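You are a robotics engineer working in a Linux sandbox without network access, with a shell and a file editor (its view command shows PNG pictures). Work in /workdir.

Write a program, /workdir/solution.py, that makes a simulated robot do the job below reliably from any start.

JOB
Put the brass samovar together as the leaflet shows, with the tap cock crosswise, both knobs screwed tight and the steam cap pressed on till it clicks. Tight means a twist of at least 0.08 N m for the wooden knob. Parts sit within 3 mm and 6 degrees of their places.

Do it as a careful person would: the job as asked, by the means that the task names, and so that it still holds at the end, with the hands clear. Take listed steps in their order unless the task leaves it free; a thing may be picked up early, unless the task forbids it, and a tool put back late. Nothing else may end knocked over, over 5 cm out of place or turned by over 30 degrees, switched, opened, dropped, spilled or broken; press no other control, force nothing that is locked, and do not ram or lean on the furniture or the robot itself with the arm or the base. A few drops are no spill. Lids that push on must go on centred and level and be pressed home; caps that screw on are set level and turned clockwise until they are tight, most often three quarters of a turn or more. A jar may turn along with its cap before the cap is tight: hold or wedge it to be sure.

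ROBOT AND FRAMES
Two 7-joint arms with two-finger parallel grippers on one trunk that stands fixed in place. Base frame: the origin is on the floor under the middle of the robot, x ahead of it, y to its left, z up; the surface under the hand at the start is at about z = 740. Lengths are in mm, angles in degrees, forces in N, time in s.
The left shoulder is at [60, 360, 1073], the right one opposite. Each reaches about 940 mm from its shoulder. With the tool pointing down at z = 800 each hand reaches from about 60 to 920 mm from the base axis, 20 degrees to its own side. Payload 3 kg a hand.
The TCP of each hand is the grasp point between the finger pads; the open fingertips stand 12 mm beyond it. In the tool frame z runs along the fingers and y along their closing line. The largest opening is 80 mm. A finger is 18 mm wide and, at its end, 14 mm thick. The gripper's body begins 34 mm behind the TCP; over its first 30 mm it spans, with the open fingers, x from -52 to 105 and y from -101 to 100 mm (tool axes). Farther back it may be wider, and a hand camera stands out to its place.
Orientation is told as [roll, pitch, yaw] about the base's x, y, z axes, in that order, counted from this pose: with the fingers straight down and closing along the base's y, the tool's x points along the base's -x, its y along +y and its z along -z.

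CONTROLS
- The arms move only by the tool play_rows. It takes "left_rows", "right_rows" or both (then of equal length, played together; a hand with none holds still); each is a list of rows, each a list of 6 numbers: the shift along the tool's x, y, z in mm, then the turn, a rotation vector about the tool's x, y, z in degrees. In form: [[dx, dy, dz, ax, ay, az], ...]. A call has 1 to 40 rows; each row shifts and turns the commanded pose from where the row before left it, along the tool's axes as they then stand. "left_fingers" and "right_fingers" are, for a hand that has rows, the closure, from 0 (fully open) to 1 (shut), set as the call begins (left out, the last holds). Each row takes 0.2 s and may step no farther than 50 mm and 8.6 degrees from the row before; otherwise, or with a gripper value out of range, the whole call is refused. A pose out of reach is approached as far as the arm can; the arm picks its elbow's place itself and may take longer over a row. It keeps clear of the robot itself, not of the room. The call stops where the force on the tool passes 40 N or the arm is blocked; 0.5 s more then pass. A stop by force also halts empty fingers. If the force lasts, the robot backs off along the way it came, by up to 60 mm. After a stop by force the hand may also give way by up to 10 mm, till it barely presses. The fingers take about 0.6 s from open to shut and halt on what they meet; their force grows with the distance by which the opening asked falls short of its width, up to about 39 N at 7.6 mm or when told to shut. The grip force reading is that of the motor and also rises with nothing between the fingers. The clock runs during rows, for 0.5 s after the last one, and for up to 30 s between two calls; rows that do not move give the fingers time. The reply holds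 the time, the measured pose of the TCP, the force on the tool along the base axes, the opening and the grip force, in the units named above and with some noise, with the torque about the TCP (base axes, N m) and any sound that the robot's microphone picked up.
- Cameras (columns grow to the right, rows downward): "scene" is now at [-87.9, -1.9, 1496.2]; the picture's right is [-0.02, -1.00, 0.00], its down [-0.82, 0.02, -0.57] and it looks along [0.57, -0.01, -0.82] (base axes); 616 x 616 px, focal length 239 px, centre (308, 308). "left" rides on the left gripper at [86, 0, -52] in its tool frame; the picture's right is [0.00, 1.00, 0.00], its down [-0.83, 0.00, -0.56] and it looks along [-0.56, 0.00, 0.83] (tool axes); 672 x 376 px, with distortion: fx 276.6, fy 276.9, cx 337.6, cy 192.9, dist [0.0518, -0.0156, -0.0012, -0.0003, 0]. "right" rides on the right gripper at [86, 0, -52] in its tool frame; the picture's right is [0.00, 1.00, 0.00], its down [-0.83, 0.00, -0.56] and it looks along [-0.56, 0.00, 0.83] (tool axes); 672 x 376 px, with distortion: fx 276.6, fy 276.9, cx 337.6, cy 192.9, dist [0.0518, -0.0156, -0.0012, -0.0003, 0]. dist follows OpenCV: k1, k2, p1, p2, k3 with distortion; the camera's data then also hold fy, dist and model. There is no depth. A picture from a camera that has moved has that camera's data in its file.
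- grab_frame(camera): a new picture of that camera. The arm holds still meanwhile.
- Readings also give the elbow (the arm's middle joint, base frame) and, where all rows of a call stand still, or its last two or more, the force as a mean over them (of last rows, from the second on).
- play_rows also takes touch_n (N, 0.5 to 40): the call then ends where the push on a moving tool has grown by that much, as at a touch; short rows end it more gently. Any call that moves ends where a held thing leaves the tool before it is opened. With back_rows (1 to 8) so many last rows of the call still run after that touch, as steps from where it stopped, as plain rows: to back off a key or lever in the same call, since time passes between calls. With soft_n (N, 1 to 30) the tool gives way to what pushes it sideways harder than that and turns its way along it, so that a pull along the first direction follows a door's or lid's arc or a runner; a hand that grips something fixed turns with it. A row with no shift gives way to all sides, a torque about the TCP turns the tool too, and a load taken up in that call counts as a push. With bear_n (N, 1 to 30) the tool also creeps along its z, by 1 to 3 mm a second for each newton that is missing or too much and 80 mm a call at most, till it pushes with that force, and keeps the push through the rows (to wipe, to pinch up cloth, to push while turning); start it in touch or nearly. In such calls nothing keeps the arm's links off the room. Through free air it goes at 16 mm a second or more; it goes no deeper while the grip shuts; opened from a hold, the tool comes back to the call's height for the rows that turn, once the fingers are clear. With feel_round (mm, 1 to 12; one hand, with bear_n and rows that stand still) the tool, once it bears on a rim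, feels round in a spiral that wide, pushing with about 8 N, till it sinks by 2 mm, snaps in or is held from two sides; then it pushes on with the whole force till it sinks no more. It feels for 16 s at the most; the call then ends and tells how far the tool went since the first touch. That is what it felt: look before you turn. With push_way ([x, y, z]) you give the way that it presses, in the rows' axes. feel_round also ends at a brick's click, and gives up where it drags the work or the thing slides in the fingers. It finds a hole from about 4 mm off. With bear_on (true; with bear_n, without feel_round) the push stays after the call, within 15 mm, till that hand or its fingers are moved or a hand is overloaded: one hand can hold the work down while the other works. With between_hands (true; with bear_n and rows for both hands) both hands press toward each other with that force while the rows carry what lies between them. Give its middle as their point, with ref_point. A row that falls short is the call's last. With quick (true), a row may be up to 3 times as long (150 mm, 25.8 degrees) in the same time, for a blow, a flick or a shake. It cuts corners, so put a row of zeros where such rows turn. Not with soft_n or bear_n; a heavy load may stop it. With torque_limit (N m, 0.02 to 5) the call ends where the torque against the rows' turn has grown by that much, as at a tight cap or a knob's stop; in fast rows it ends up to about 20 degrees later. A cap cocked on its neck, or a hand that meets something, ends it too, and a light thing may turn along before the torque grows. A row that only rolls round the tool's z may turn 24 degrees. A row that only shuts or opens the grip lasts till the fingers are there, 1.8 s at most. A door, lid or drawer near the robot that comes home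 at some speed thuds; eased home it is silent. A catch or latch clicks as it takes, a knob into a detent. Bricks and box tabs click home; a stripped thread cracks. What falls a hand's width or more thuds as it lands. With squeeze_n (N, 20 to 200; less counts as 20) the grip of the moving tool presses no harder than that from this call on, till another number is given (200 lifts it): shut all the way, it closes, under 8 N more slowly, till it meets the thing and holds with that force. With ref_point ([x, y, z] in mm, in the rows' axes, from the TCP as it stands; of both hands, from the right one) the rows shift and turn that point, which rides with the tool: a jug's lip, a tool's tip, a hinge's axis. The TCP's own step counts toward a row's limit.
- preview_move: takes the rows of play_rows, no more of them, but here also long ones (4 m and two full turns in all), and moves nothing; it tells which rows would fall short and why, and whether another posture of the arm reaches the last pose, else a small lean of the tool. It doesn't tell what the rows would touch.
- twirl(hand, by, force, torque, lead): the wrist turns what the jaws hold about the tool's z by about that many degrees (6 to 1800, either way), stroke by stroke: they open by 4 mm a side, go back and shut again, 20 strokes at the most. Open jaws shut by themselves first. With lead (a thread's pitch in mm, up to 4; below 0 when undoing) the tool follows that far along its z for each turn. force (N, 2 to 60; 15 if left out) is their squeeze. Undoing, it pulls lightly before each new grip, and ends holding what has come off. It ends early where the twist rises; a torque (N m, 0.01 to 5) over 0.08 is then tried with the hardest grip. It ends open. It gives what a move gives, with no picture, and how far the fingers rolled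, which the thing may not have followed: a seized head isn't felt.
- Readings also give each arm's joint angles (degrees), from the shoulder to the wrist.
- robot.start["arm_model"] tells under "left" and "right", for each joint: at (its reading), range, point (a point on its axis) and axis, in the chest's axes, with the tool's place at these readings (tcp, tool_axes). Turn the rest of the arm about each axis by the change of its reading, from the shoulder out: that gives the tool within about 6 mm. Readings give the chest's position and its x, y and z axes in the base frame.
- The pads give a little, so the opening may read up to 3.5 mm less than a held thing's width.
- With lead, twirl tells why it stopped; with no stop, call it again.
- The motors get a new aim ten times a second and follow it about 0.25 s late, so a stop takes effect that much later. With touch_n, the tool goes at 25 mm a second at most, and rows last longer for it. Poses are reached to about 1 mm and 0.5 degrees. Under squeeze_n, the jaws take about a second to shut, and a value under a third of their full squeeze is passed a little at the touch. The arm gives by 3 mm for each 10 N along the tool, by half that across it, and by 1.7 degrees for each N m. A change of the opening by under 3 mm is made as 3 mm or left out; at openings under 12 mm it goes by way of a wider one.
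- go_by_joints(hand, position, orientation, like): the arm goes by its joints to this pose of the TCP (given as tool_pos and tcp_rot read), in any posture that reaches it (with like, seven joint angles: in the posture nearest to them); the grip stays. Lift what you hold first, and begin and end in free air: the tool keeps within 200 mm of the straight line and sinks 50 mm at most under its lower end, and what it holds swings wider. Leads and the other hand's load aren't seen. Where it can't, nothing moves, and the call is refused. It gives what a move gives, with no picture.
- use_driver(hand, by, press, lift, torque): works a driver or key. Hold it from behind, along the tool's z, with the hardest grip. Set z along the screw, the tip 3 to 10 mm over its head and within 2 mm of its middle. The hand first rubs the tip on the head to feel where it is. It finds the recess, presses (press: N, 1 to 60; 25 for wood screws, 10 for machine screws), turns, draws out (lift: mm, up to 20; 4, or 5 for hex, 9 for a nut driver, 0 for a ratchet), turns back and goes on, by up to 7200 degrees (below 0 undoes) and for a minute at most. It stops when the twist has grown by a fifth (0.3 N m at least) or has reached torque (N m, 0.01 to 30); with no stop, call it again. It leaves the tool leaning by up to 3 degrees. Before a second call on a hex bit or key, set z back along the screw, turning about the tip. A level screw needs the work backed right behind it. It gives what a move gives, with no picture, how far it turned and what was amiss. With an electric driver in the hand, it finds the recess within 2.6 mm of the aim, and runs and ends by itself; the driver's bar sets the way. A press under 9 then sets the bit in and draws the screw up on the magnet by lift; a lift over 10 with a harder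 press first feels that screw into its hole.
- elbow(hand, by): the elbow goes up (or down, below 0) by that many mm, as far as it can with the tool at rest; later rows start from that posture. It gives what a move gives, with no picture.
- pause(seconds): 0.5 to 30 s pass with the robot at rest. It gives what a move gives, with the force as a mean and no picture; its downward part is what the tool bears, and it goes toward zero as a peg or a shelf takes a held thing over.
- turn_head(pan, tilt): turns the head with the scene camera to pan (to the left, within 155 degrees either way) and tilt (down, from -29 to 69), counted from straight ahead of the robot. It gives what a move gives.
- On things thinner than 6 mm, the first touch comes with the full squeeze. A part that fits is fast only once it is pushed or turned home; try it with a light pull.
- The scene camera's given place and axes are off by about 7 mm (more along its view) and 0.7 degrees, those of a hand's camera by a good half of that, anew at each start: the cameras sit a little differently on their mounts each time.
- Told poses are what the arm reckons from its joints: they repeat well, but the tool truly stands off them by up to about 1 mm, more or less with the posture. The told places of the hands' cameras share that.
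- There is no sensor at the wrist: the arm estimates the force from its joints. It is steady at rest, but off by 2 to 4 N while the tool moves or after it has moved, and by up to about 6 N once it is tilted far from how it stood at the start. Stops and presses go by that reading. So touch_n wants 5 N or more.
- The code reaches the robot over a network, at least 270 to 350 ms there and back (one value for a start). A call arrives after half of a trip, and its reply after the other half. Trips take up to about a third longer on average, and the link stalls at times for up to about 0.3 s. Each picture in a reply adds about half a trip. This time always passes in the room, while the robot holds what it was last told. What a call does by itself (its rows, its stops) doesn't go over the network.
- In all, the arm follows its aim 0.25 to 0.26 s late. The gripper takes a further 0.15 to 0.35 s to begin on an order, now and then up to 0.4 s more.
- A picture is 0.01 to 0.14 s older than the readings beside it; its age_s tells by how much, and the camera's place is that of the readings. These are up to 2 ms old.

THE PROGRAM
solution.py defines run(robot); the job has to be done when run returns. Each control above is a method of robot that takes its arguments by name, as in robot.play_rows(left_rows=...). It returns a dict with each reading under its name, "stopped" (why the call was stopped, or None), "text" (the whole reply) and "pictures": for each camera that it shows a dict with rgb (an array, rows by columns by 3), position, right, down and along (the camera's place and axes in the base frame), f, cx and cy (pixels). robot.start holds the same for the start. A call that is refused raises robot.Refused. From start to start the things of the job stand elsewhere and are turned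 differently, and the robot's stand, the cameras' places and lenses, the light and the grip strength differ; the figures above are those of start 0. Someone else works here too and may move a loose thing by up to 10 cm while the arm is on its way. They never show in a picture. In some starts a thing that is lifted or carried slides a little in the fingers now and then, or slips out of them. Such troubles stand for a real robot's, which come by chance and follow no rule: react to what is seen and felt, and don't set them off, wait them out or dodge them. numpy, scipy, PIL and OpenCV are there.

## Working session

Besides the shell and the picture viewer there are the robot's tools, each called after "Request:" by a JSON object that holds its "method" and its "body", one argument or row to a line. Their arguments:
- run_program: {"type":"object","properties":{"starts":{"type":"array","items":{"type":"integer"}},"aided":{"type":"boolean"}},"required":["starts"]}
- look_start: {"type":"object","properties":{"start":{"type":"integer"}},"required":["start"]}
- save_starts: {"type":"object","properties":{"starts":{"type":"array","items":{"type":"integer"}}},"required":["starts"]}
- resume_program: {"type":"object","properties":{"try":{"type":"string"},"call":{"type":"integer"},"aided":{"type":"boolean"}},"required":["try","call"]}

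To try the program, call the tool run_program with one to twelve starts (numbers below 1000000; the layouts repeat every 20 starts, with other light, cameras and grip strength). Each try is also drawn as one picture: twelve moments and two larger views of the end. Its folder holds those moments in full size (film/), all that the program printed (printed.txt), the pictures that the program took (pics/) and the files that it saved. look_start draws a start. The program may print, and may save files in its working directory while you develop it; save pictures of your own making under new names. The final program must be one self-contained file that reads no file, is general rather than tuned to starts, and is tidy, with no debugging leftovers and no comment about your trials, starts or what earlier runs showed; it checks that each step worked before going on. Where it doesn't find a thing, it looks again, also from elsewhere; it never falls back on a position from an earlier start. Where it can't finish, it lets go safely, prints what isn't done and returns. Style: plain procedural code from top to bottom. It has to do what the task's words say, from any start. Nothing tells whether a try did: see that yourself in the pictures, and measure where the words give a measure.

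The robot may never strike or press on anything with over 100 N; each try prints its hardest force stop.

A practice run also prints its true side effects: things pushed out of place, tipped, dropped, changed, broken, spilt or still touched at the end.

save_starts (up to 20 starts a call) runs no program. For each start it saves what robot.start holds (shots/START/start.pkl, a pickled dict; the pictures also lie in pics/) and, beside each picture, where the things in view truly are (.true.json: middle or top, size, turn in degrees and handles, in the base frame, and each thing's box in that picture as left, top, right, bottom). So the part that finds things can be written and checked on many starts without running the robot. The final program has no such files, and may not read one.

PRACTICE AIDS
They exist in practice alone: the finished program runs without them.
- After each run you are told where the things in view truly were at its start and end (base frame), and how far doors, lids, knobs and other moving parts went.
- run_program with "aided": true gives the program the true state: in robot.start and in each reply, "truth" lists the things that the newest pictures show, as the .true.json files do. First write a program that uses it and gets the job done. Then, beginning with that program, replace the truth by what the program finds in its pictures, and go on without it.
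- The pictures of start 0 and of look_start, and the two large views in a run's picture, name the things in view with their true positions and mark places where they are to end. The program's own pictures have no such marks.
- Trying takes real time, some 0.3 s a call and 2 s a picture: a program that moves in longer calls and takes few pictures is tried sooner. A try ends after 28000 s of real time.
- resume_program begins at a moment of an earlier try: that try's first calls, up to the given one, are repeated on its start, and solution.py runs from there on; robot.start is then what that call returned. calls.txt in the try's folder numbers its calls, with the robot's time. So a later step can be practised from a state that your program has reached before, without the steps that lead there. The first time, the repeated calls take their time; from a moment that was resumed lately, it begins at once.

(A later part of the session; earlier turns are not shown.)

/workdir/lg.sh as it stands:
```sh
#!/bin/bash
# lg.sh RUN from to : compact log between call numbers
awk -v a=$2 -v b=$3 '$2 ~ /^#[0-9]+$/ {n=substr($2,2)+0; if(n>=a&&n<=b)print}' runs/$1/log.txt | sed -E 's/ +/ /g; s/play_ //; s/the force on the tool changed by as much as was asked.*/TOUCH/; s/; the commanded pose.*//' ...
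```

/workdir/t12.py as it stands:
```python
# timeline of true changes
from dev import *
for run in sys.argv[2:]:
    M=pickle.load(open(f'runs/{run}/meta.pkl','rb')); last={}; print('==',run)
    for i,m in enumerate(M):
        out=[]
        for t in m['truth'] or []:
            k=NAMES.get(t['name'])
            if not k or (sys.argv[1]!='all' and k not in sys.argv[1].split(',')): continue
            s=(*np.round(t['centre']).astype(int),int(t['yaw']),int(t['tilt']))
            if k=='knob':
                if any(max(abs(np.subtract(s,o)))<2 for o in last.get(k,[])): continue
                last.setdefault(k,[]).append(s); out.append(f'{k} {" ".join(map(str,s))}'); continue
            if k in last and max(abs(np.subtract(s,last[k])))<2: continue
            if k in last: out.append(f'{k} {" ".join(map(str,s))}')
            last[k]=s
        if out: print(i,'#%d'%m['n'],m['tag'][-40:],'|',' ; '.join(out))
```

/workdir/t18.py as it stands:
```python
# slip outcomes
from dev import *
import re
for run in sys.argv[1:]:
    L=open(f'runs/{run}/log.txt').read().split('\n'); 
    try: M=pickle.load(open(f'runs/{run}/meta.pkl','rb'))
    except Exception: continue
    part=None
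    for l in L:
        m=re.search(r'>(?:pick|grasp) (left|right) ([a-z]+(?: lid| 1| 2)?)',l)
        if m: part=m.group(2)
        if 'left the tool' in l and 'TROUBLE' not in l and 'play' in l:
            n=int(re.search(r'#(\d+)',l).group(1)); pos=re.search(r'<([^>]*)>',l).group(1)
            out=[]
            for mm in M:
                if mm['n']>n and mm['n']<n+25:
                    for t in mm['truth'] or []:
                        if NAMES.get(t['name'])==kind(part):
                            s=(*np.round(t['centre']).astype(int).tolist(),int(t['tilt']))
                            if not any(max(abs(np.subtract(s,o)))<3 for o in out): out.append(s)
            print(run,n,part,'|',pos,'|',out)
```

Request:
{"method": "run_program", "body": {
  "starts": [172,173,174,175,176,177,178,179,165,168,170,183],
  "aided": true
}}

```text
start 172: the program ran to its end; ended at 1784 s after 555 calls; force stops 0; side effects: none; picture: runs/028_start172/film.png
truly, at the start (base frame, mm): samovar foot middle [736.0, -18.0, 771.0], turned -104.0 degrees; fire grate middle [557.0, 188.0, 753.0], turned 4.0 degrees; samovar boiler middle [876.0, 272.0, 824.0], turned 54.0 degrees; tap cock middle [494.0, 279.0, 769.0], turned -22.0 degrees; samovar lid middle [701.0, -229.0, 754.0], turned -174.0 degrees; samovar crown middle [495.0, -273.0, 760.0], turned -134.0 degrees; small teapot middle [510.0, -457.0, 776.0], turned 156.0 degrees; small teapot lid middle [699.0, -381.0, 755.0], turned 29.0 degrees; wooden knob middle [826.0, -170.0, 751.0], turned -46.0 degrees; wooden knob middle [528.0, -354.0, 751.0], turned 151.0 degrees; steam cap middle [642.0, 327.0, 748.0], turned -148.0 degrees; leaflet middle [965.0, -254.0, 873.0], turned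 -91.0 degrees
truly, at the end (base frame, mm): samovar foot middle [600.0, -20.0, 771.0], turned -134.0 degrees; samovar boiler middle [561.0, -21.0, 878.0], turned -89.0 degrees; tap cock middle [479.0, -23.0, 855.0], turned -91.0 degrees; samovar lid middle [602.0, -20.0, 927.0], turned -88.0 degrees; samovar crown middle [601.0, -20.0, 962.0], turned -128.0 degrees; small teapot middle [601.0, -17.0, 1008.0], turned -89.0 degrees; small teapot lid middle [601.0, -21.0, 1052.0], turned 0.0 degrees; wooden knob middle [603.0, -78.0, 942.0], turned -131.0 degrees; wooden knob middle [600.0, 38.0, 942.0], turned -67.0 degrees
TEST [('cap', 90, 135)]
placed True
the cap was out of reach under the boiler
the samovar is put together
END 0 1783.5 real 2132

start 173: the program ran to its end; ended at 2117 s after 688 calls; force stops 0; side effects: none; picture: runs/028_start173/film.png
truly, at the start (base frame, mm): samovar foot middle [740.0, 236.0, 771.0], turned 172.0 degrees; fire grate middle [361.0, 363.0, 753.0], turned -170.0 degrees; samovar boiler middle [628.0, 562.0, 824.0], turned 126.0 degrees; tap cock middle [382.0, 213.0, 769.0], turned 45.0 degrees; samovar lid middle [588.0, -2.0, 754.0], turned 117.0 degrees; samovar crown middle [461.0, 167.0, 760.0], turned -167.0 degrees; small teapot middle [470.0, -183.0, 776.0], turned -161.0 degrees; small teapot lid middle [670.0, -250.0, 755.0], turned 168.0 degrees; wooden knob middle [395.0, -11.0, 751.0], turned -103.0 degrees; wooden knob middle [598.0, -257.0, 751.0], turned 57.0 degrees; steam cap middle [553.0, 178.0, 748.0], turned 46.0 degrees; leaflet middle [857.0, -200.0, 873.0], turned -80.0 degrees
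truly, at the end (base frame, mm): samovar foot middle [581.0, 0.0, 771.0], turned 110.0 degrees; samovar boiler middle [542.0, 1.0, 878.0], turned -92.0 degrees; tap cock middle [460.0, 4.0, 855.0], turned -92.0 degrees; samovar lid middle [581.0, -1.0, 927.0], turned -93.0 degrees; samovar crown middle [582.0, -1.0, 962.0], turned -170.0 degrees; small teapot middle [582.0, 3.0, 1008.0], turned -92.0 degrees; small teapot lid middle [582.0, 0.0, 1052.0], turned 137.0 degrees; wooden knob middle [578.0, -59.0, 942.0], turned -10.0 degrees; wooden knob middle [584.0, 57.0, 942.0], turned -66.0 degrees
TEST [('knob 1', 0, 150)]
placed True
the knob 1 was out of reach under the boiler
the knob 1 was out of reach under the boiler
the knob 1 is no longer where it was seen
the samovar is put together
END 0 2116.4 real 2557

start 174: the program ran to its end; ended at 1923 s after 537 calls; force stops 0; side effects: none; picture: runs/028_start174/film.png
truly, at the start (base frame, mm): samovar foot middle [702.0, 154.0, 771.0], turned -170.0 degrees; fire grate middle [502.0, 241.0, 753.0], turned 59.0 degrees; samovar boiler middle [777.0, 441.0, 824.0], turned 124.0 degrees; tap cock middle [495.0, 520.0, 769.0], turned 166.0 degrees; samovar lid middle [674.0, -86.0, 754.0], turned 100.0 degrees; samovar crown middle [482.0, 72.0, 760.0], turned 98.0 degrees; small teapot middle [484.0, -273.0, 776.0], turned -73.0 degrees; small teapot lid middle [619.0, -296.0, 755.0], turned -161.0 degrees; wooden knob middle [537.0, -60.0, 751.0], turned 80.0 degrees; wooden knob middle [425.0, 234.0, 751.0], turned 36.0 degrees; steam cap middle [570.0, 396.0, 748.0], turned -160.0 degrees; leaflet middle [950.0, -166.0, 873.0], turned -96.0 degrees
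truly, at the end (base frame, mm): samovar foot middle [621.0, -40.0, 771.0], turned 160.0 degrees; fire grate middle [621.0, -40.0, 799.0], turned 29.0 degrees; samovar boiler middle [848.0, 306.0, 813.0], turned 81.0 degrees; tap cock middle [495.0, 520.0, 769.0], turned 166.0 degrees; samovar lid middle [578.0, -419.0, 754.0], turned 85.0 degrees; samovar crown middle [482.0, 72.0, 760.0], turned 98.0 degrees; small teapot middle [484.0, -273.0, 776.0], turned -73.0 degrees; small teapot lid middle [619.0, -296.0, 755.0], turned -161.0 degrees; wooden knob middle [457.0, -459.0, 757.0], turned -100.0 degrees; wooden knob middle [425.0, 234.0, 751.0], turned 36.0 degrees; steam cap middle [502.0, -36.0, 748.0], turned 57.0 degrees
TEST [('cap', 180, 120)]
the left hand was stopped on its way (stopped in row 20 (right hand): the held thing left the tool; the commanded pose is now the measured one)
placed True
the left hand was stopped on its way (stopped in row 7 (left hand): the held thing left the tool; the commanded pose is now the measured one)
the boiler is not to be found
the boiler is not to be found
the boiler is not to be found
the boiler is not to be found
the boiler is not to be found
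not done: boiler, cock, lid, knob 1, knob 2, cap, crown, teapot, teapot lid
END 12 1923.2 real 2321

start 175: the program ran to its end; ended at 1929 s after 615 calls; force stops 0; side effects: none; picture: runs/028_start175/film.png
truly, at the start (base frame, mm): samovar foot middle [552.0, -43.0, 771.0], turned 127.0 degrees; fire grate middle [453.0, 206.0, 753.0], turned 179.0 degrees; samovar boiler middle [630.0, 196.0, 824.0], turned -94.0 degrees; tap cock middle [490.0, 415.0, 769.0], turned -119.0 degrees; samovar lid middle [667.0, -296.0, 754.0], turned -174.0 degrees; samovar crown middle [454.0, -253.0, 760.0], turned -41.0 degrees; small teapot middle [491.0, -407.0, 776.0], turned -20.0 degrees; small teapot lid middle [700.0, -79.0, 755.0], turned 60.0 degrees; wooden knob middle [422.0, -150.0, 751.0], turned -160.0 degrees; wooden knob middle [385.0, -42.0, 751.0], turned -109.0 degrees; steam cap middle [397.0, 123.0, 748.0], turned 138.0 degrees
truly, at the end (base frame, mm): samovar foot middle [620.0, -20.0, 771.0], turned 141.0 degrees; samovar boiler middle [580.0, -18.0, 878.0], turned -94.0 degrees; tap cock middle [498.0, -13.0, 855.0], turned -95.0 degrees; samovar lid middle [619.0, -20.0, 927.0], turned -93.0 degrees; samovar crown middle [619.0, -22.0, 962.0], turned -47.0 degrees; small teapot middle [621.0, -18.0, 1008.0], turned -93.0 degrees; small teapot lid middle [620.0, -21.0, 1052.0], turned 57.0 degrees; wooden knob middle [622.0, 37.0, 942.0], turned -49.0 degrees; wooden knob middle [616.0, -78.0, 942.0], turned 73.0 degrees; steam cap middle [675.0, -24.0, 936.0], turned -49.0 degrees
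TEST [('knob 2', -140, 95)]
the knob 1 is no longer where it was seen
placed True
the knob 2 was out of reach under the boiler
the samovar is put together
END 0 1928.5 real 2276

start 176: the program ran to its end; ended at 1784 s after 552 calls; force stops 0; side effects: none; picture: runs/028_start176/film.png
truly, at the start (base frame, mm): samovar foot middle [712.0, 80.0, 771.0], turned 71.0 degrees; fire grate middle [552.0, 7.0, 753.0], turned -6.0 degrees; samovar boiler middle [770.0, 323.0, 824.0], turned 91.0 degrees; tap cock middle [416.0, 434.0, 769.0], turned 43.0 degrees; samovar lid middle [708.0, -126.0, 754.0], turned -4.0 degrees; samovar crown middle [478.0, -113.0, 760.0], turned -94.0 degrees; small teapot middle [532.0, -364.0, 776.0], turned 146.0 degrees; small teapot lid middle [707.0, -377.0, 755.0], turned -81.0 degrees; wooden knob middle [418.0, 77.0, 751.0], turned -64.0 degrees; wooden knob middle [423.0, -206.0, 751.0], turned -152.0 degrees; steam cap middle [570.0, -157.0, 748.0], turned 55.0 degrees
truly, at the end (base frame, mm): samovar foot middle [602.0, 20.0, 771.0], turned 41.0 degrees; samovar boiler middle [562.0, 20.0, 878.0], turned -90.0 degrees; tap cock middle [480.0, 20.0, 855.0], turned 89.0 degrees; samovar lid middle [603.0, 20.0, 927.0], turned -91.0 degrees; samovar crown middle [602.0, 20.0, 962.0], turned -109.0 degrees; small teapot middle [602.0, 24.0, 1008.0], turned -91.0 degrees; small teapot lid middle [601.0, 20.0, 1052.0], turned -112.0 degrees; wooden knob middle [602.0, -38.0, 942.0], turned -1.0 degrees; wooden knob middle [604.0, 78.0, 942.0], turned 2.0 degrees
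TEST [('crown', -90, 125)]
placed True
the crown was out of reach under the boiler
the samovar is put together
END 0 1783.6 real 2078

start 177: the program ran to its end; ended at 1740 s after 542 calls; force stops 0; side effects: none; picture: runs/028_start177/film.png
truly, at the start (base frame, mm): samovar foot middle [784.0, 10.0, 771.0], turned 166.0 degrees; fire grate middle [505.0, -99.0, 753.0], turned -124.0 degrees; samovar boiler middle [737.0, 249.0, 824.0], turned 7.0 degrees; tap cock middle [548.0, 176.0, 769.0], turned 168.0 degrees; samovar lid middle [765.0, -191.0, 754.0], turned -103.0 degrees; samovar crown middle [612.0, -504.0, 760.0], turned 172.0 degrees; small teapot middle [781.0, -483.0, 776.0], turned -17.0 degrees; small teapot lid middle [538.0, -323.0, 755.0], turned 74.0 degrees; wooden knob middle [575.0, -217.0, 751.0], turned -115.0 degrees; wooden knob middle [502.0, -245.0, 751.0], turned -137.0 degrees; steam cap middle [537.0, 232.0, 748.0], turned 153.0 degrees
truly, at the end (base frame, mm): samovar foot middle [643.0, 3.0, 771.0], turned 135.0 degrees; samovar boiler middle [603.0, 2.0, 878.0], turned -91.0 degrees; tap cock middle [522.0, 3.0, 855.0], turned 90.0 degrees; samovar lid middle [644.0, 2.0, 927.0], turned -88.0 degrees; samovar crown middle [643.0, 2.0, 962.0], turned -174.0 degrees; small teapot middle [643.0, 6.0, 1008.0], turned -91.0 degrees; small teapot lid middle [643.0, 3.0, 1052.0], turned 43.0 degrees; wooden knob middle [646.0, -56.0, 942.0], turned -40.0 degrees; wooden knob middle [642.0, 60.0, 942.0], turned -40.0 degrees
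TEST [('cock', 130, 100)]
placed True
the cock was out of reach under the boiler
the samovar is put together
END 0 1739.8 real 2056

start 178: the program ran to its end; ended at 2039 s after 670 calls; force stops 0; side effects: none; picture: runs/028_start178/film.png
truly, at the start (base frame, mm): samovar foot middle [562.0, 55.0, 771.0], turned 84.0 degrees; fire grate middle [708.0, 71.0, 753.0], turned 3.0 degrees; samovar boiler middle [704.0, 372.0, 824.0], turned 14.0 degrees; tap cock middle [716.0, 174.0, 769.0], turned 5.0 degrees; samovar lid middle [730.0, -130.0, 754.0], turned 92.0 degrees; samovar crown middle [540.0, -136.0, 760.0], turned 103.0 degrees; small teapot middle [541.0, -332.0, 776.0], turned 7.0 degrees; small teapot lid middle [731.0, -332.0, 755.0], turned -65.0 degrees; wooden knob middle [434.0, -56.0, 751.0], turned 65.0 degrees; wooden knob middle [614.0, -53.0, 751.0], turned 176.0 degrees; steam cap middle [800.0, 43.0, 748.0], turned -33.0 degrees
truly, at the end (base frame, mm): samovar foot middle [581.0, 0.0, 771.0], turned 54.0 degrees; samovar boiler middle [542.0, 0.0, 878.0], turned -90.0 degrees; tap cock middle [460.0, 0.0, 855.0], turned 91.0 degrees; samovar lid middle [582.0, 0.0, 927.0], turned -89.0 degrees; samovar crown middle [582.0, 0.0, 962.0], turned 107.0 degrees; small teapot middle [581.0, 4.0, 1008.0], turned -90.0 degrees; small teapot lid middle [581.0, 0.0, 1052.0], turned -96.0 degrees; wooden knob middle [583.0, -58.0, 942.0], turned 33.0 degrees; wooden knob middle [581.0, 58.0, 942.0], turned 8.0 degrees
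the right hand was stopped on its way (stopped in row 12 (right hand): the held thing left the tool; the commanded pose is now the measured one)
the left hand was stopped on its way (stopped in row 18 (left hand): the held thing left the tool; the commanded pose is now the measured one)
the cap was out of reach under the boiler
the samovar is put together
END 0 2039.3 real 2349

start 179: the program ran to its end; ended at 1677 s after 541 calls; force stops 1, the hardest at 40 N; side effects: none; picture: runs/028_start179/film.png
truly, at the start (base frame, mm): samovar foot middle [630.0, 94.0, 771.0], turned -10.0 degrees; fire grate middle [404.0, 221.0, 753.0], turned -23.0 degrees; samovar boiler middle [784.0, 344.0, 824.0], turned 98.0 degrees; tap cock middle [486.0, 502.0, 769.0], turned -119.0 degrees; samovar lid middle [666.0, -154.0, 754.0], turned 177.0 degrees; samovar crown middle [517.0, -36.0, 760.0], turned 99.0 degrees; small teapot middle [436.0, -232.0, 776.0], turned 119.0 degrees; small teapot lid middle [586.0, -321.0, 755.0], turned 127.0 degrees; wooden knob middle [541.0, -138.0, 751.0], turned -123.0 degrees; wooden knob middle [482.0, 70.0, 751.0], turned 175.0 degrees; steam cap middle [437.0, 46.0, 748.0], turned -4.0 degrees
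truly, at the end (base frame, mm): samovar foot middle [620.0, -41.0, 771.0], turned -40.0 degrees; samovar boiler middle [580.0, -42.0, 878.0], turned -87.0 degrees; tap cock middle [498.0, -46.0, 855.0], turned -87.0 degrees; samovar lid middle [619.0, -41.0, 927.0], turned -87.0 degrees; samovar crown middle [620.0, -40.0, 962.0], turned 117.0 degrees; small teapot middle [620.0, -37.0, 1008.0], turned -87.0 degrees; small teapot lid middle [620.0, -40.0, 1052.0], turned 115.0 degrees; wooden knob middle [622.0, -99.0, 942.0], turned -59.0 degrees; wooden knob middle [616.0, 17.0, 942.0], turned -57.0 degrees; steam cap middle [675.0, -38.0, 936.0], turned 115.0 degrees
the cap is no longer where it was seen
the samovar is put together
END 0 1676.6 real 2008

start 165: the program ran to its end; ended at 1512 s after 472 calls; force stops 0; side effects: none; picture: runs/028_start165/film.png
truly, at the start (base frame, mm): samovar foot middle [591.0, -18.0, 771.0], turned -70.0 degrees; fire grate middle [414.0, 101.0, 753.0], turned -60.0 degrees; samovar boiler middle [677.0, 256.0, 824.0], turned -170.0 degrees; tap cock middle [375.0, 176.0, 769.0], turned -138.0 degrees; samovar lid middle [534.0, -245.0, 754.0], turned -90.0 degrees; samovar crown middle [423.0, -443.0, 760.0], turned 152.0 degrees; small teapot middle [366.0, -246.0, 776.0], turned -87.0 degrees; small teapot lid middle [586.0, -473.0, 755.0], turned -121.0 degrees; wooden knob middle [458.0, -9.0, 751.0], turned -149.0 degrees; wooden knob middle [323.0, 67.0, 751.0], turned 23.0 degrees; leaflet middle [819.0, -259.0, 873.0], turned -86.0 degrees
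truly, at the end (base frame, mm): samovar foot middle [591.0, -18.0, 771.0], turned -70.0 degrees; samovar boiler middle [552.0, -19.0, 878.0], turned -89.0 degrees; tap cock middle [469.0, -21.0, 855.0], turned 91.0 degrees; samovar lid middle [592.0, -19.0, 927.0], turned -88.0 degrees; samovar crown middle [592.0, -18.0, 962.0], turned 153.0 degrees; small teapot middle [592.0, -15.0, 1008.0], turned -89.0 degrees; small teapot lid middle [592.0, -19.0, 1052.0], turned -150.0 degrees; wooden knob middle [590.0, 39.0, 942.0], turned 3.0 degrees; wooden knob middle [594.0, -77.0, 942.0], turned -92.0 degrees
the samovar is put together
END 0 1512.1 real 1865

start 168: the program ran to its end; ended at 1478 s after 581 calls; force stops 0; side effects: none; picture: runs/028_start168/film.png
truly, at the start (base frame, mm): samovar foot middle [677.0, 80.0, 771.0], turned 60.0 degrees; fire grate middle [460.0, 424.0, 753.0], turned -98.0 degrees; samovar boiler middle [823.0, 346.0, 824.0], turned -94.0 degrees; tap cock middle [511.0, 291.0, 769.0], turned -24.0 degrees; samovar lid middle [669.0, -130.0, 754.0], turned -179.0 degrees; samovar crown middle [521.0, 40.0, 760.0], turned 110.0 degrees; small teapot middle [577.0, -331.0, 776.0], turned -138.0 degrees; small teapot lid middle [743.0, -356.0, 755.0], turned 116.0 degrees; wooden knob middle [821.0, -110.0, 751.0], turned -50.0 degrees; wooden knob middle [510.0, -39.0, 751.0], turned -125.0 degrees; steam cap middle [574.0, 367.0, 748.0], turned 5.0 degrees; leaflet middle [992.0, -139.0, 873.0], turned -95.0 degrees
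truly, at the end (base frame, mm): samovar foot middle [581.0, -1.0, 771.0], turned 21.0 degrees; samovar boiler middle [537.0, -23.0, 879.0], turned -82.0 degrees; tap cock middle [554.0, -146.0, 754.0], turned -50.0 degrees; samovar lid middle [575.0, -26.0, 930.0], turned -60.0 degrees; samovar crown middle [640.0, 280.0, 760.0], turned 110.0 degrees; small teapot middle [577.0, -331.0, 776.0], turned -138.0 degrees; small teapot lid middle [743.0, -356.0, 755.0], turned 116.0 degrees; wooden knob middle [503.0, -257.0, 751.0], turned 24.0 degrees; wooden knob middle [604.0, -78.0, 942.0], turned -152.0 degrees; steam cap middle [574.0, 367.0, 748.0], turned 5.0 degrees
the left hand was stopped on its way (stopped in row 6 (left hand): the held thing left the tool; the commanded pose is now the measured one)
the lid does not go into its place
the knob 1 is not on the lid
the knob 1 is not on the lid
the knob 1 is not on the lid
the knob 1 is not on the lid
the knob 1 is not on the lid
not done: cock, lid, knob 1, knob 2, cap, crown, teapot, teapot lid
END 9 1477.3 real 1820

start 170: the program ran to its end; ended at 1923 s after 613 calls; force stops 0; side effects: none; picture: runs/028_start170/film.png
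truly, at the start (base frame, mm): samovar foot middle [793.0, 136.0, 771.0], turned -126.0 degrees; fire grate middle [443.0, 160.0, 753.0], turned -91.0 degrees; samovar boiler middle [744.0, 438.0, 824.0], turned 96.0 degrees; tap cock middle [555.0, 115.0, 769.0], turned 70.0 degrees; samovar lid middle [577.0, -61.0, 754.0], turned -30.0 degrees; samovar crown middle [561.0, -353.0, 760.0], turned -120.0 degrees; small teapot middle [428.0, -307.0, 776.0], turned 64.0 degrees; small teapot lid middle [789.0, -319.0, 755.0], turned -17.0 degrees; wooden knob middle [551.0, -235.0, 751.0], turned -50.0 degrees; wooden knob middle [661.0, 189.0, 751.0], turned -131.0 degrees; steam cap middle [548.0, 312.0, 748.0], turned -28.0 degrees
truly, at the end (base frame, mm): samovar foot middle [621.0, 20.0, 771.0], turned -156.0 degrees; samovar boiler middle [582.0, 20.0, 878.0], turned -90.0 degrees; tap cock middle [500.0, 21.0, 855.0], turned -90.0 degrees; samovar lid middle [621.0, 20.0, 927.0], turned -91.0 degrees; samovar crown middle [622.0, 20.0, 962.0], turned -105.0 degrees; small teapot middle [622.0, 24.0, 1008.0], turned -90.0 degrees; small teapot lid middle [623.0, 21.0, 1052.0], turned -47.0 degrees; wooden knob middle [620.0, -38.0, 942.0], turned -118.0 degrees; wooden knob middle [622.0, 78.0, 942.0], turned -11.0 degrees
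the right hand was stopped on its way (stopped in row 14 (right hand): the held thing left the tool; the commanded pose is now the measured one)
the samovar is put together
END 0 1922.6 real 2287

start 183: the program ran to its end; ended at 2083 s after 745 calls; force stops 0; side effects: none; picture: runs/028_start183/film.png
truly, at the start (base frame, mm): samovar foot middle [595.0, 9.0, 771.0], turned 89.0 degrees; fire grate middle [429.0, 269.0, 753.0], turned 4.0 degrees; samovar boiler middle [651.0, 261.0, 824.0], turned 164.0 degrees; tap cock middle [488.0, -38.0, 769.0], turned -90.0 degrees; samovar lid middle [634.0, -207.0, 754.0], turned -66.0 degrees; samovar crown middle [388.0, -36.0, 760.0], turned 161.0 degrees; small teapot middle [585.0, -429.0, 776.0], turned -12.0 degrees; small teapot lid middle [421.0, -464.0, 755.0], turned 11.0 degrees; wooden knob middle [389.0, -221.0, 751.0], turned 48.0 degrees; wooden knob middle [726.0, -9.0, 751.0], turned -108.0 degrees; steam cap middle [442.0, -192.0, 748.0], turned -129.0 degrees; leaflet middle [877.0, -168.0, 873.0], turned -88.0 degrees
truly, at the end (base frame, mm): samovar foot middle [622.0, 41.0, 771.0], turned 88.0 degrees; samovar boiler middle [582.0, 42.0, 878.0], turned -92.0 degrees; tap cock middle [499.0, 45.0, 855.0], turned 90.0 degrees; samovar lid middle [621.0, 40.0, 927.0], turned -93.0 degrees; samovar crown middle [622.0, 40.0, 962.0], turned 148.0 degrees; small teapot middle [622.0, 44.0, 1008.0], turned -93.0 degrees; small teapot lid middle [622.0, 41.0, 1052.0], turned -22.0 degrees; wooden knob middle [624.0, 98.0, 942.0], turned 99.0 degrees; wooden knob middle [619.0, -18.0, 942.0], turned -51.0 degrees
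the lid does not go into its place
the right hand was stopped on its way (stopped in row 14 (right hand): the held thing left the tool; the commanded pose is now the measured one)
something is in the way under the knob 2
the samovar is put together
END 0 2082.4 real 2616
```

```bash
cd /workdir; python3 t18.py $(ls runs | grep -E "^(028)") 2>&1 | tail -60; ./lg.sh 028_start168 150 300 200 | grep -v -E "identify|snap" | grep -n -E "fit lid" 
```

```text
028_start168 129 foot | 603.0 16.6 824.7 y156.8 l0.3 | [(648, 52, 771, 0)]
028_start170 422 cap | 668.7 -400.1 1009.7 y138.0 l0.7 | [(658, -422, 751, 0)]
028_start174 60 knob 2 | 701.0 28.7 988.7 y90.1 l45.1 | [(673, -11, 751, 92), (425, 234, 751, 92)]
028_start174 175 boiler | 747.2 368.0 991.7 y-108.1 l0.0 | [(848, 306, 813, 54)]
028_start178 332 cap | 472.9 190.4 1010.7 y-117.6 l2.5 | [(387, 35, 748, 89)]
028_start178 410 cap | 657.7 136.2 990.5 y143.3 l0.4 | [(561, 121, 748, 89)]
028_start183 429 knob 2 | 539.9 -281.4 880.0 y-89.6 l45.2 | [(535, -115, 751, 92), (623, -18, 942, 0)]
185: 659 #238 >fit lid
```

```bash
cd /workdir && grep -E "TROUBLE|>rearrange|>fit|>take_stock|>hand_over|>set_aside|>pick|>set_down|>insert|<inspect" runs/028_start168/log.txt | grep -v "  !TROUBLE" | cut -c1-150 | head -60; python3 t12.py boiler,lid,cock,foot 028_start168
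```

```text
     0 #0  >take_stock
   151 #41    >rearrange lid
   169 #46     >pick right lid <0.0 0.0 31.0 y90.0 l0.0> 55.60
   184 #53     >set_down right <660.0 -440.0 740.0 y90.0 l0.0>
   198 #57    >rearrange crown
   214 #62     >pick left crown <0.0 0.0 35.0 y-150.0 l0.0> 58
   228 #69     >set_down left <640.0 280.0 740.0 y0.0 l0.0>
   240 #73    >rearrange knob 2
   250 #77     >pick left knob 2 <-2.5 0.0 2.0 y0.0 l90.0> 13
   262 #83     >hand_over left
   296 #97     >set_aside right
   296 #97      >set_down right <500.0 -460.0 740.0 y120.0 l0.0> 9
   311 #101    >rearrange knob 1
   321 #105     >pick right knob 1 <-4.9 0.0 15.3 y-180.0 l68.0> 20
   335 #112     >set_down right <490.5 -243.6 751.2 y120.0 l88.0>
   367 #122    >pick left foot <0.0 0.0 50.0 y180.0 l0.0> 72
   379 #128    >set_down left <580.0 0.0 740.0 y-30.0 l0.0>
   391 #132  >take_stock
   456 #154    >pick left foot <0.0 0.0 50.0 y180.0 l0.0> 72
   468 #160    >set_down left <580.0 0.0 740.0 y-30.0 l0.0>
   479 #164   >fit grate
   499 #172    >pick left grate <0.0 0.0 20.0 y180.0 l0.0> 14.60
   512 #178    >insert left grate <581.4 -0.6 786.0 y-30.0 l0.0>
   530 #184   >fit boiler
   550 #192    >pick left boiler <0.0 0.0 155.0 y15.0 l20.0> 47
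   565 #198    >insert left boiler <581.4 -0.7 794.0 y180.0 l0.0>
   591 #209     <inspect (True True)
   591 #209   >fit cock
   618 #218    >pick right cock <0.0 0.0 46.0 y180.0 l25.0> 37
   631 #224    >insert_cock right <458.4 -0.5 826.0 y-0.1 l0.0>
   659 #238     <inspect (True True)
   659 #238   >fit lid
   680 #246    >pick right lid <0.0 0.0 31.0 y75.0 l0.0> 55.60
   694 #252    >insert right lid <581.2 -0.5 913.0 y-177.6 l0.0>
   875 #371   >set_aside right 27
   875 #371    >set_down right <720.0 -240.0 740.0 y90.0 l0.0> 27
   894 #376  >take_stock
   924 #394   >fit lid
   962 #402    >pick right lid <0.0 0.0 31.0 y60.0 l0.0> 55.60
   977 #408    >insert right lid <581.8 -1.1 913.0 y-178.2 l0.0>
  1006 #418     <inspect (True True)
  1006 #418   >fit knob 1
  1026 #426    >pick right knob 1 <0.0 0.0 31.0 y-120.0 l0.0> 19.20
  1041 #432    >insert right knob 1 <584.1 -59.7 924.0 y17.6 l0.0>
  1140 #456  >take_stock
  1169 #474   >fit knob 1
  1221 #487  >take_stock
  1251 #505   >fit knob 1
  1303 #518  >take_stock
  1334 #536   >fit knob 1
  1390 #549  >take_stock
  1421 #568   >fit knob 1
== 028_start168
21 #61 _site:/rearrange:crown/locate:left,crown | lid 661 -439 754 -179 0
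35 #135 take_stock: | foot 648 52 771 50 0
46 #167 assemble:/fit:grate/find_seat:left,grate | foot 581 0 771 21 0
56 #208 ut_right:left,boiler/inspect:left,boiler | boiler 541 0 878 -90 0
63 #228 t:cock/insert_cock:right/spout_end:right | cock 458 0 882 -89 0
64 #230 t:cock/insert_cock:right/spout_end:right | cock 459 0 871 -89 0
65 #232 t:cock/insert_cock:right/spout_end:right | cock 459 -1 864 -89 0
66 #237 /put_right:right,cock/inspect:right,cock | cock 459 -1 855 -89 0
73 #379 take_stock: | boiler 542 4 878 -97 0 ; cock 461 14 855 -96 0 ; lid 720 -240 754 176 0
86 #417 id/put_right:right,lid/inspect:right,lid | lid 581 -2 927 -87 0
93 #446 _right:right,knob 1/inspect:right,knob 1 | boiler 537 -23 879 -82 8 ; cock 554 -146 754 -50 72 ; lid 575 -26 930 -60 8
```

```bash
cd /workdir && ls && wc -l src/*.py
```

```text
build.py
cal1.py
cal4.pkl
core.py
dev.py
drops.py
e1.py
e10.py
e2.py
e3.py
e4.py
e5.py
e6.py
e7.py
e8.py
e9.py
ed.py
lg.sh
lib.py
lib2.py
log.txt
montage.py
pics
prof.py
runs
shots
solution.py
src
src_c4
src_c5
src_c6
src_c7
src_c8
start0
t.py
t1.py
t10.py
t11.py
t12.py
t13.py
t14.py
t15.py
t16.py
t17.py
t18.py
t19.py
t2.py
t20.py
t21.py
t22.py
t23.py
t24.py
t25.py
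t26.py
t27.py
t28.py
t29.py
t3.py
t4.py
t5.py
t6.py
t7.py
t8.py
t9.py
tail.py
tests.py
tests2.py
tests3.py
v1.py
view1.py
view2.py
vis.py
   98 src/a_base.py
  144 src/b_parts.py
  313 src/b_vision.py
  203 src/c_motion.py
  338 src/d_plan.py
  269 src/e_look.py
  406 src/f_task.py
 1771 total
```

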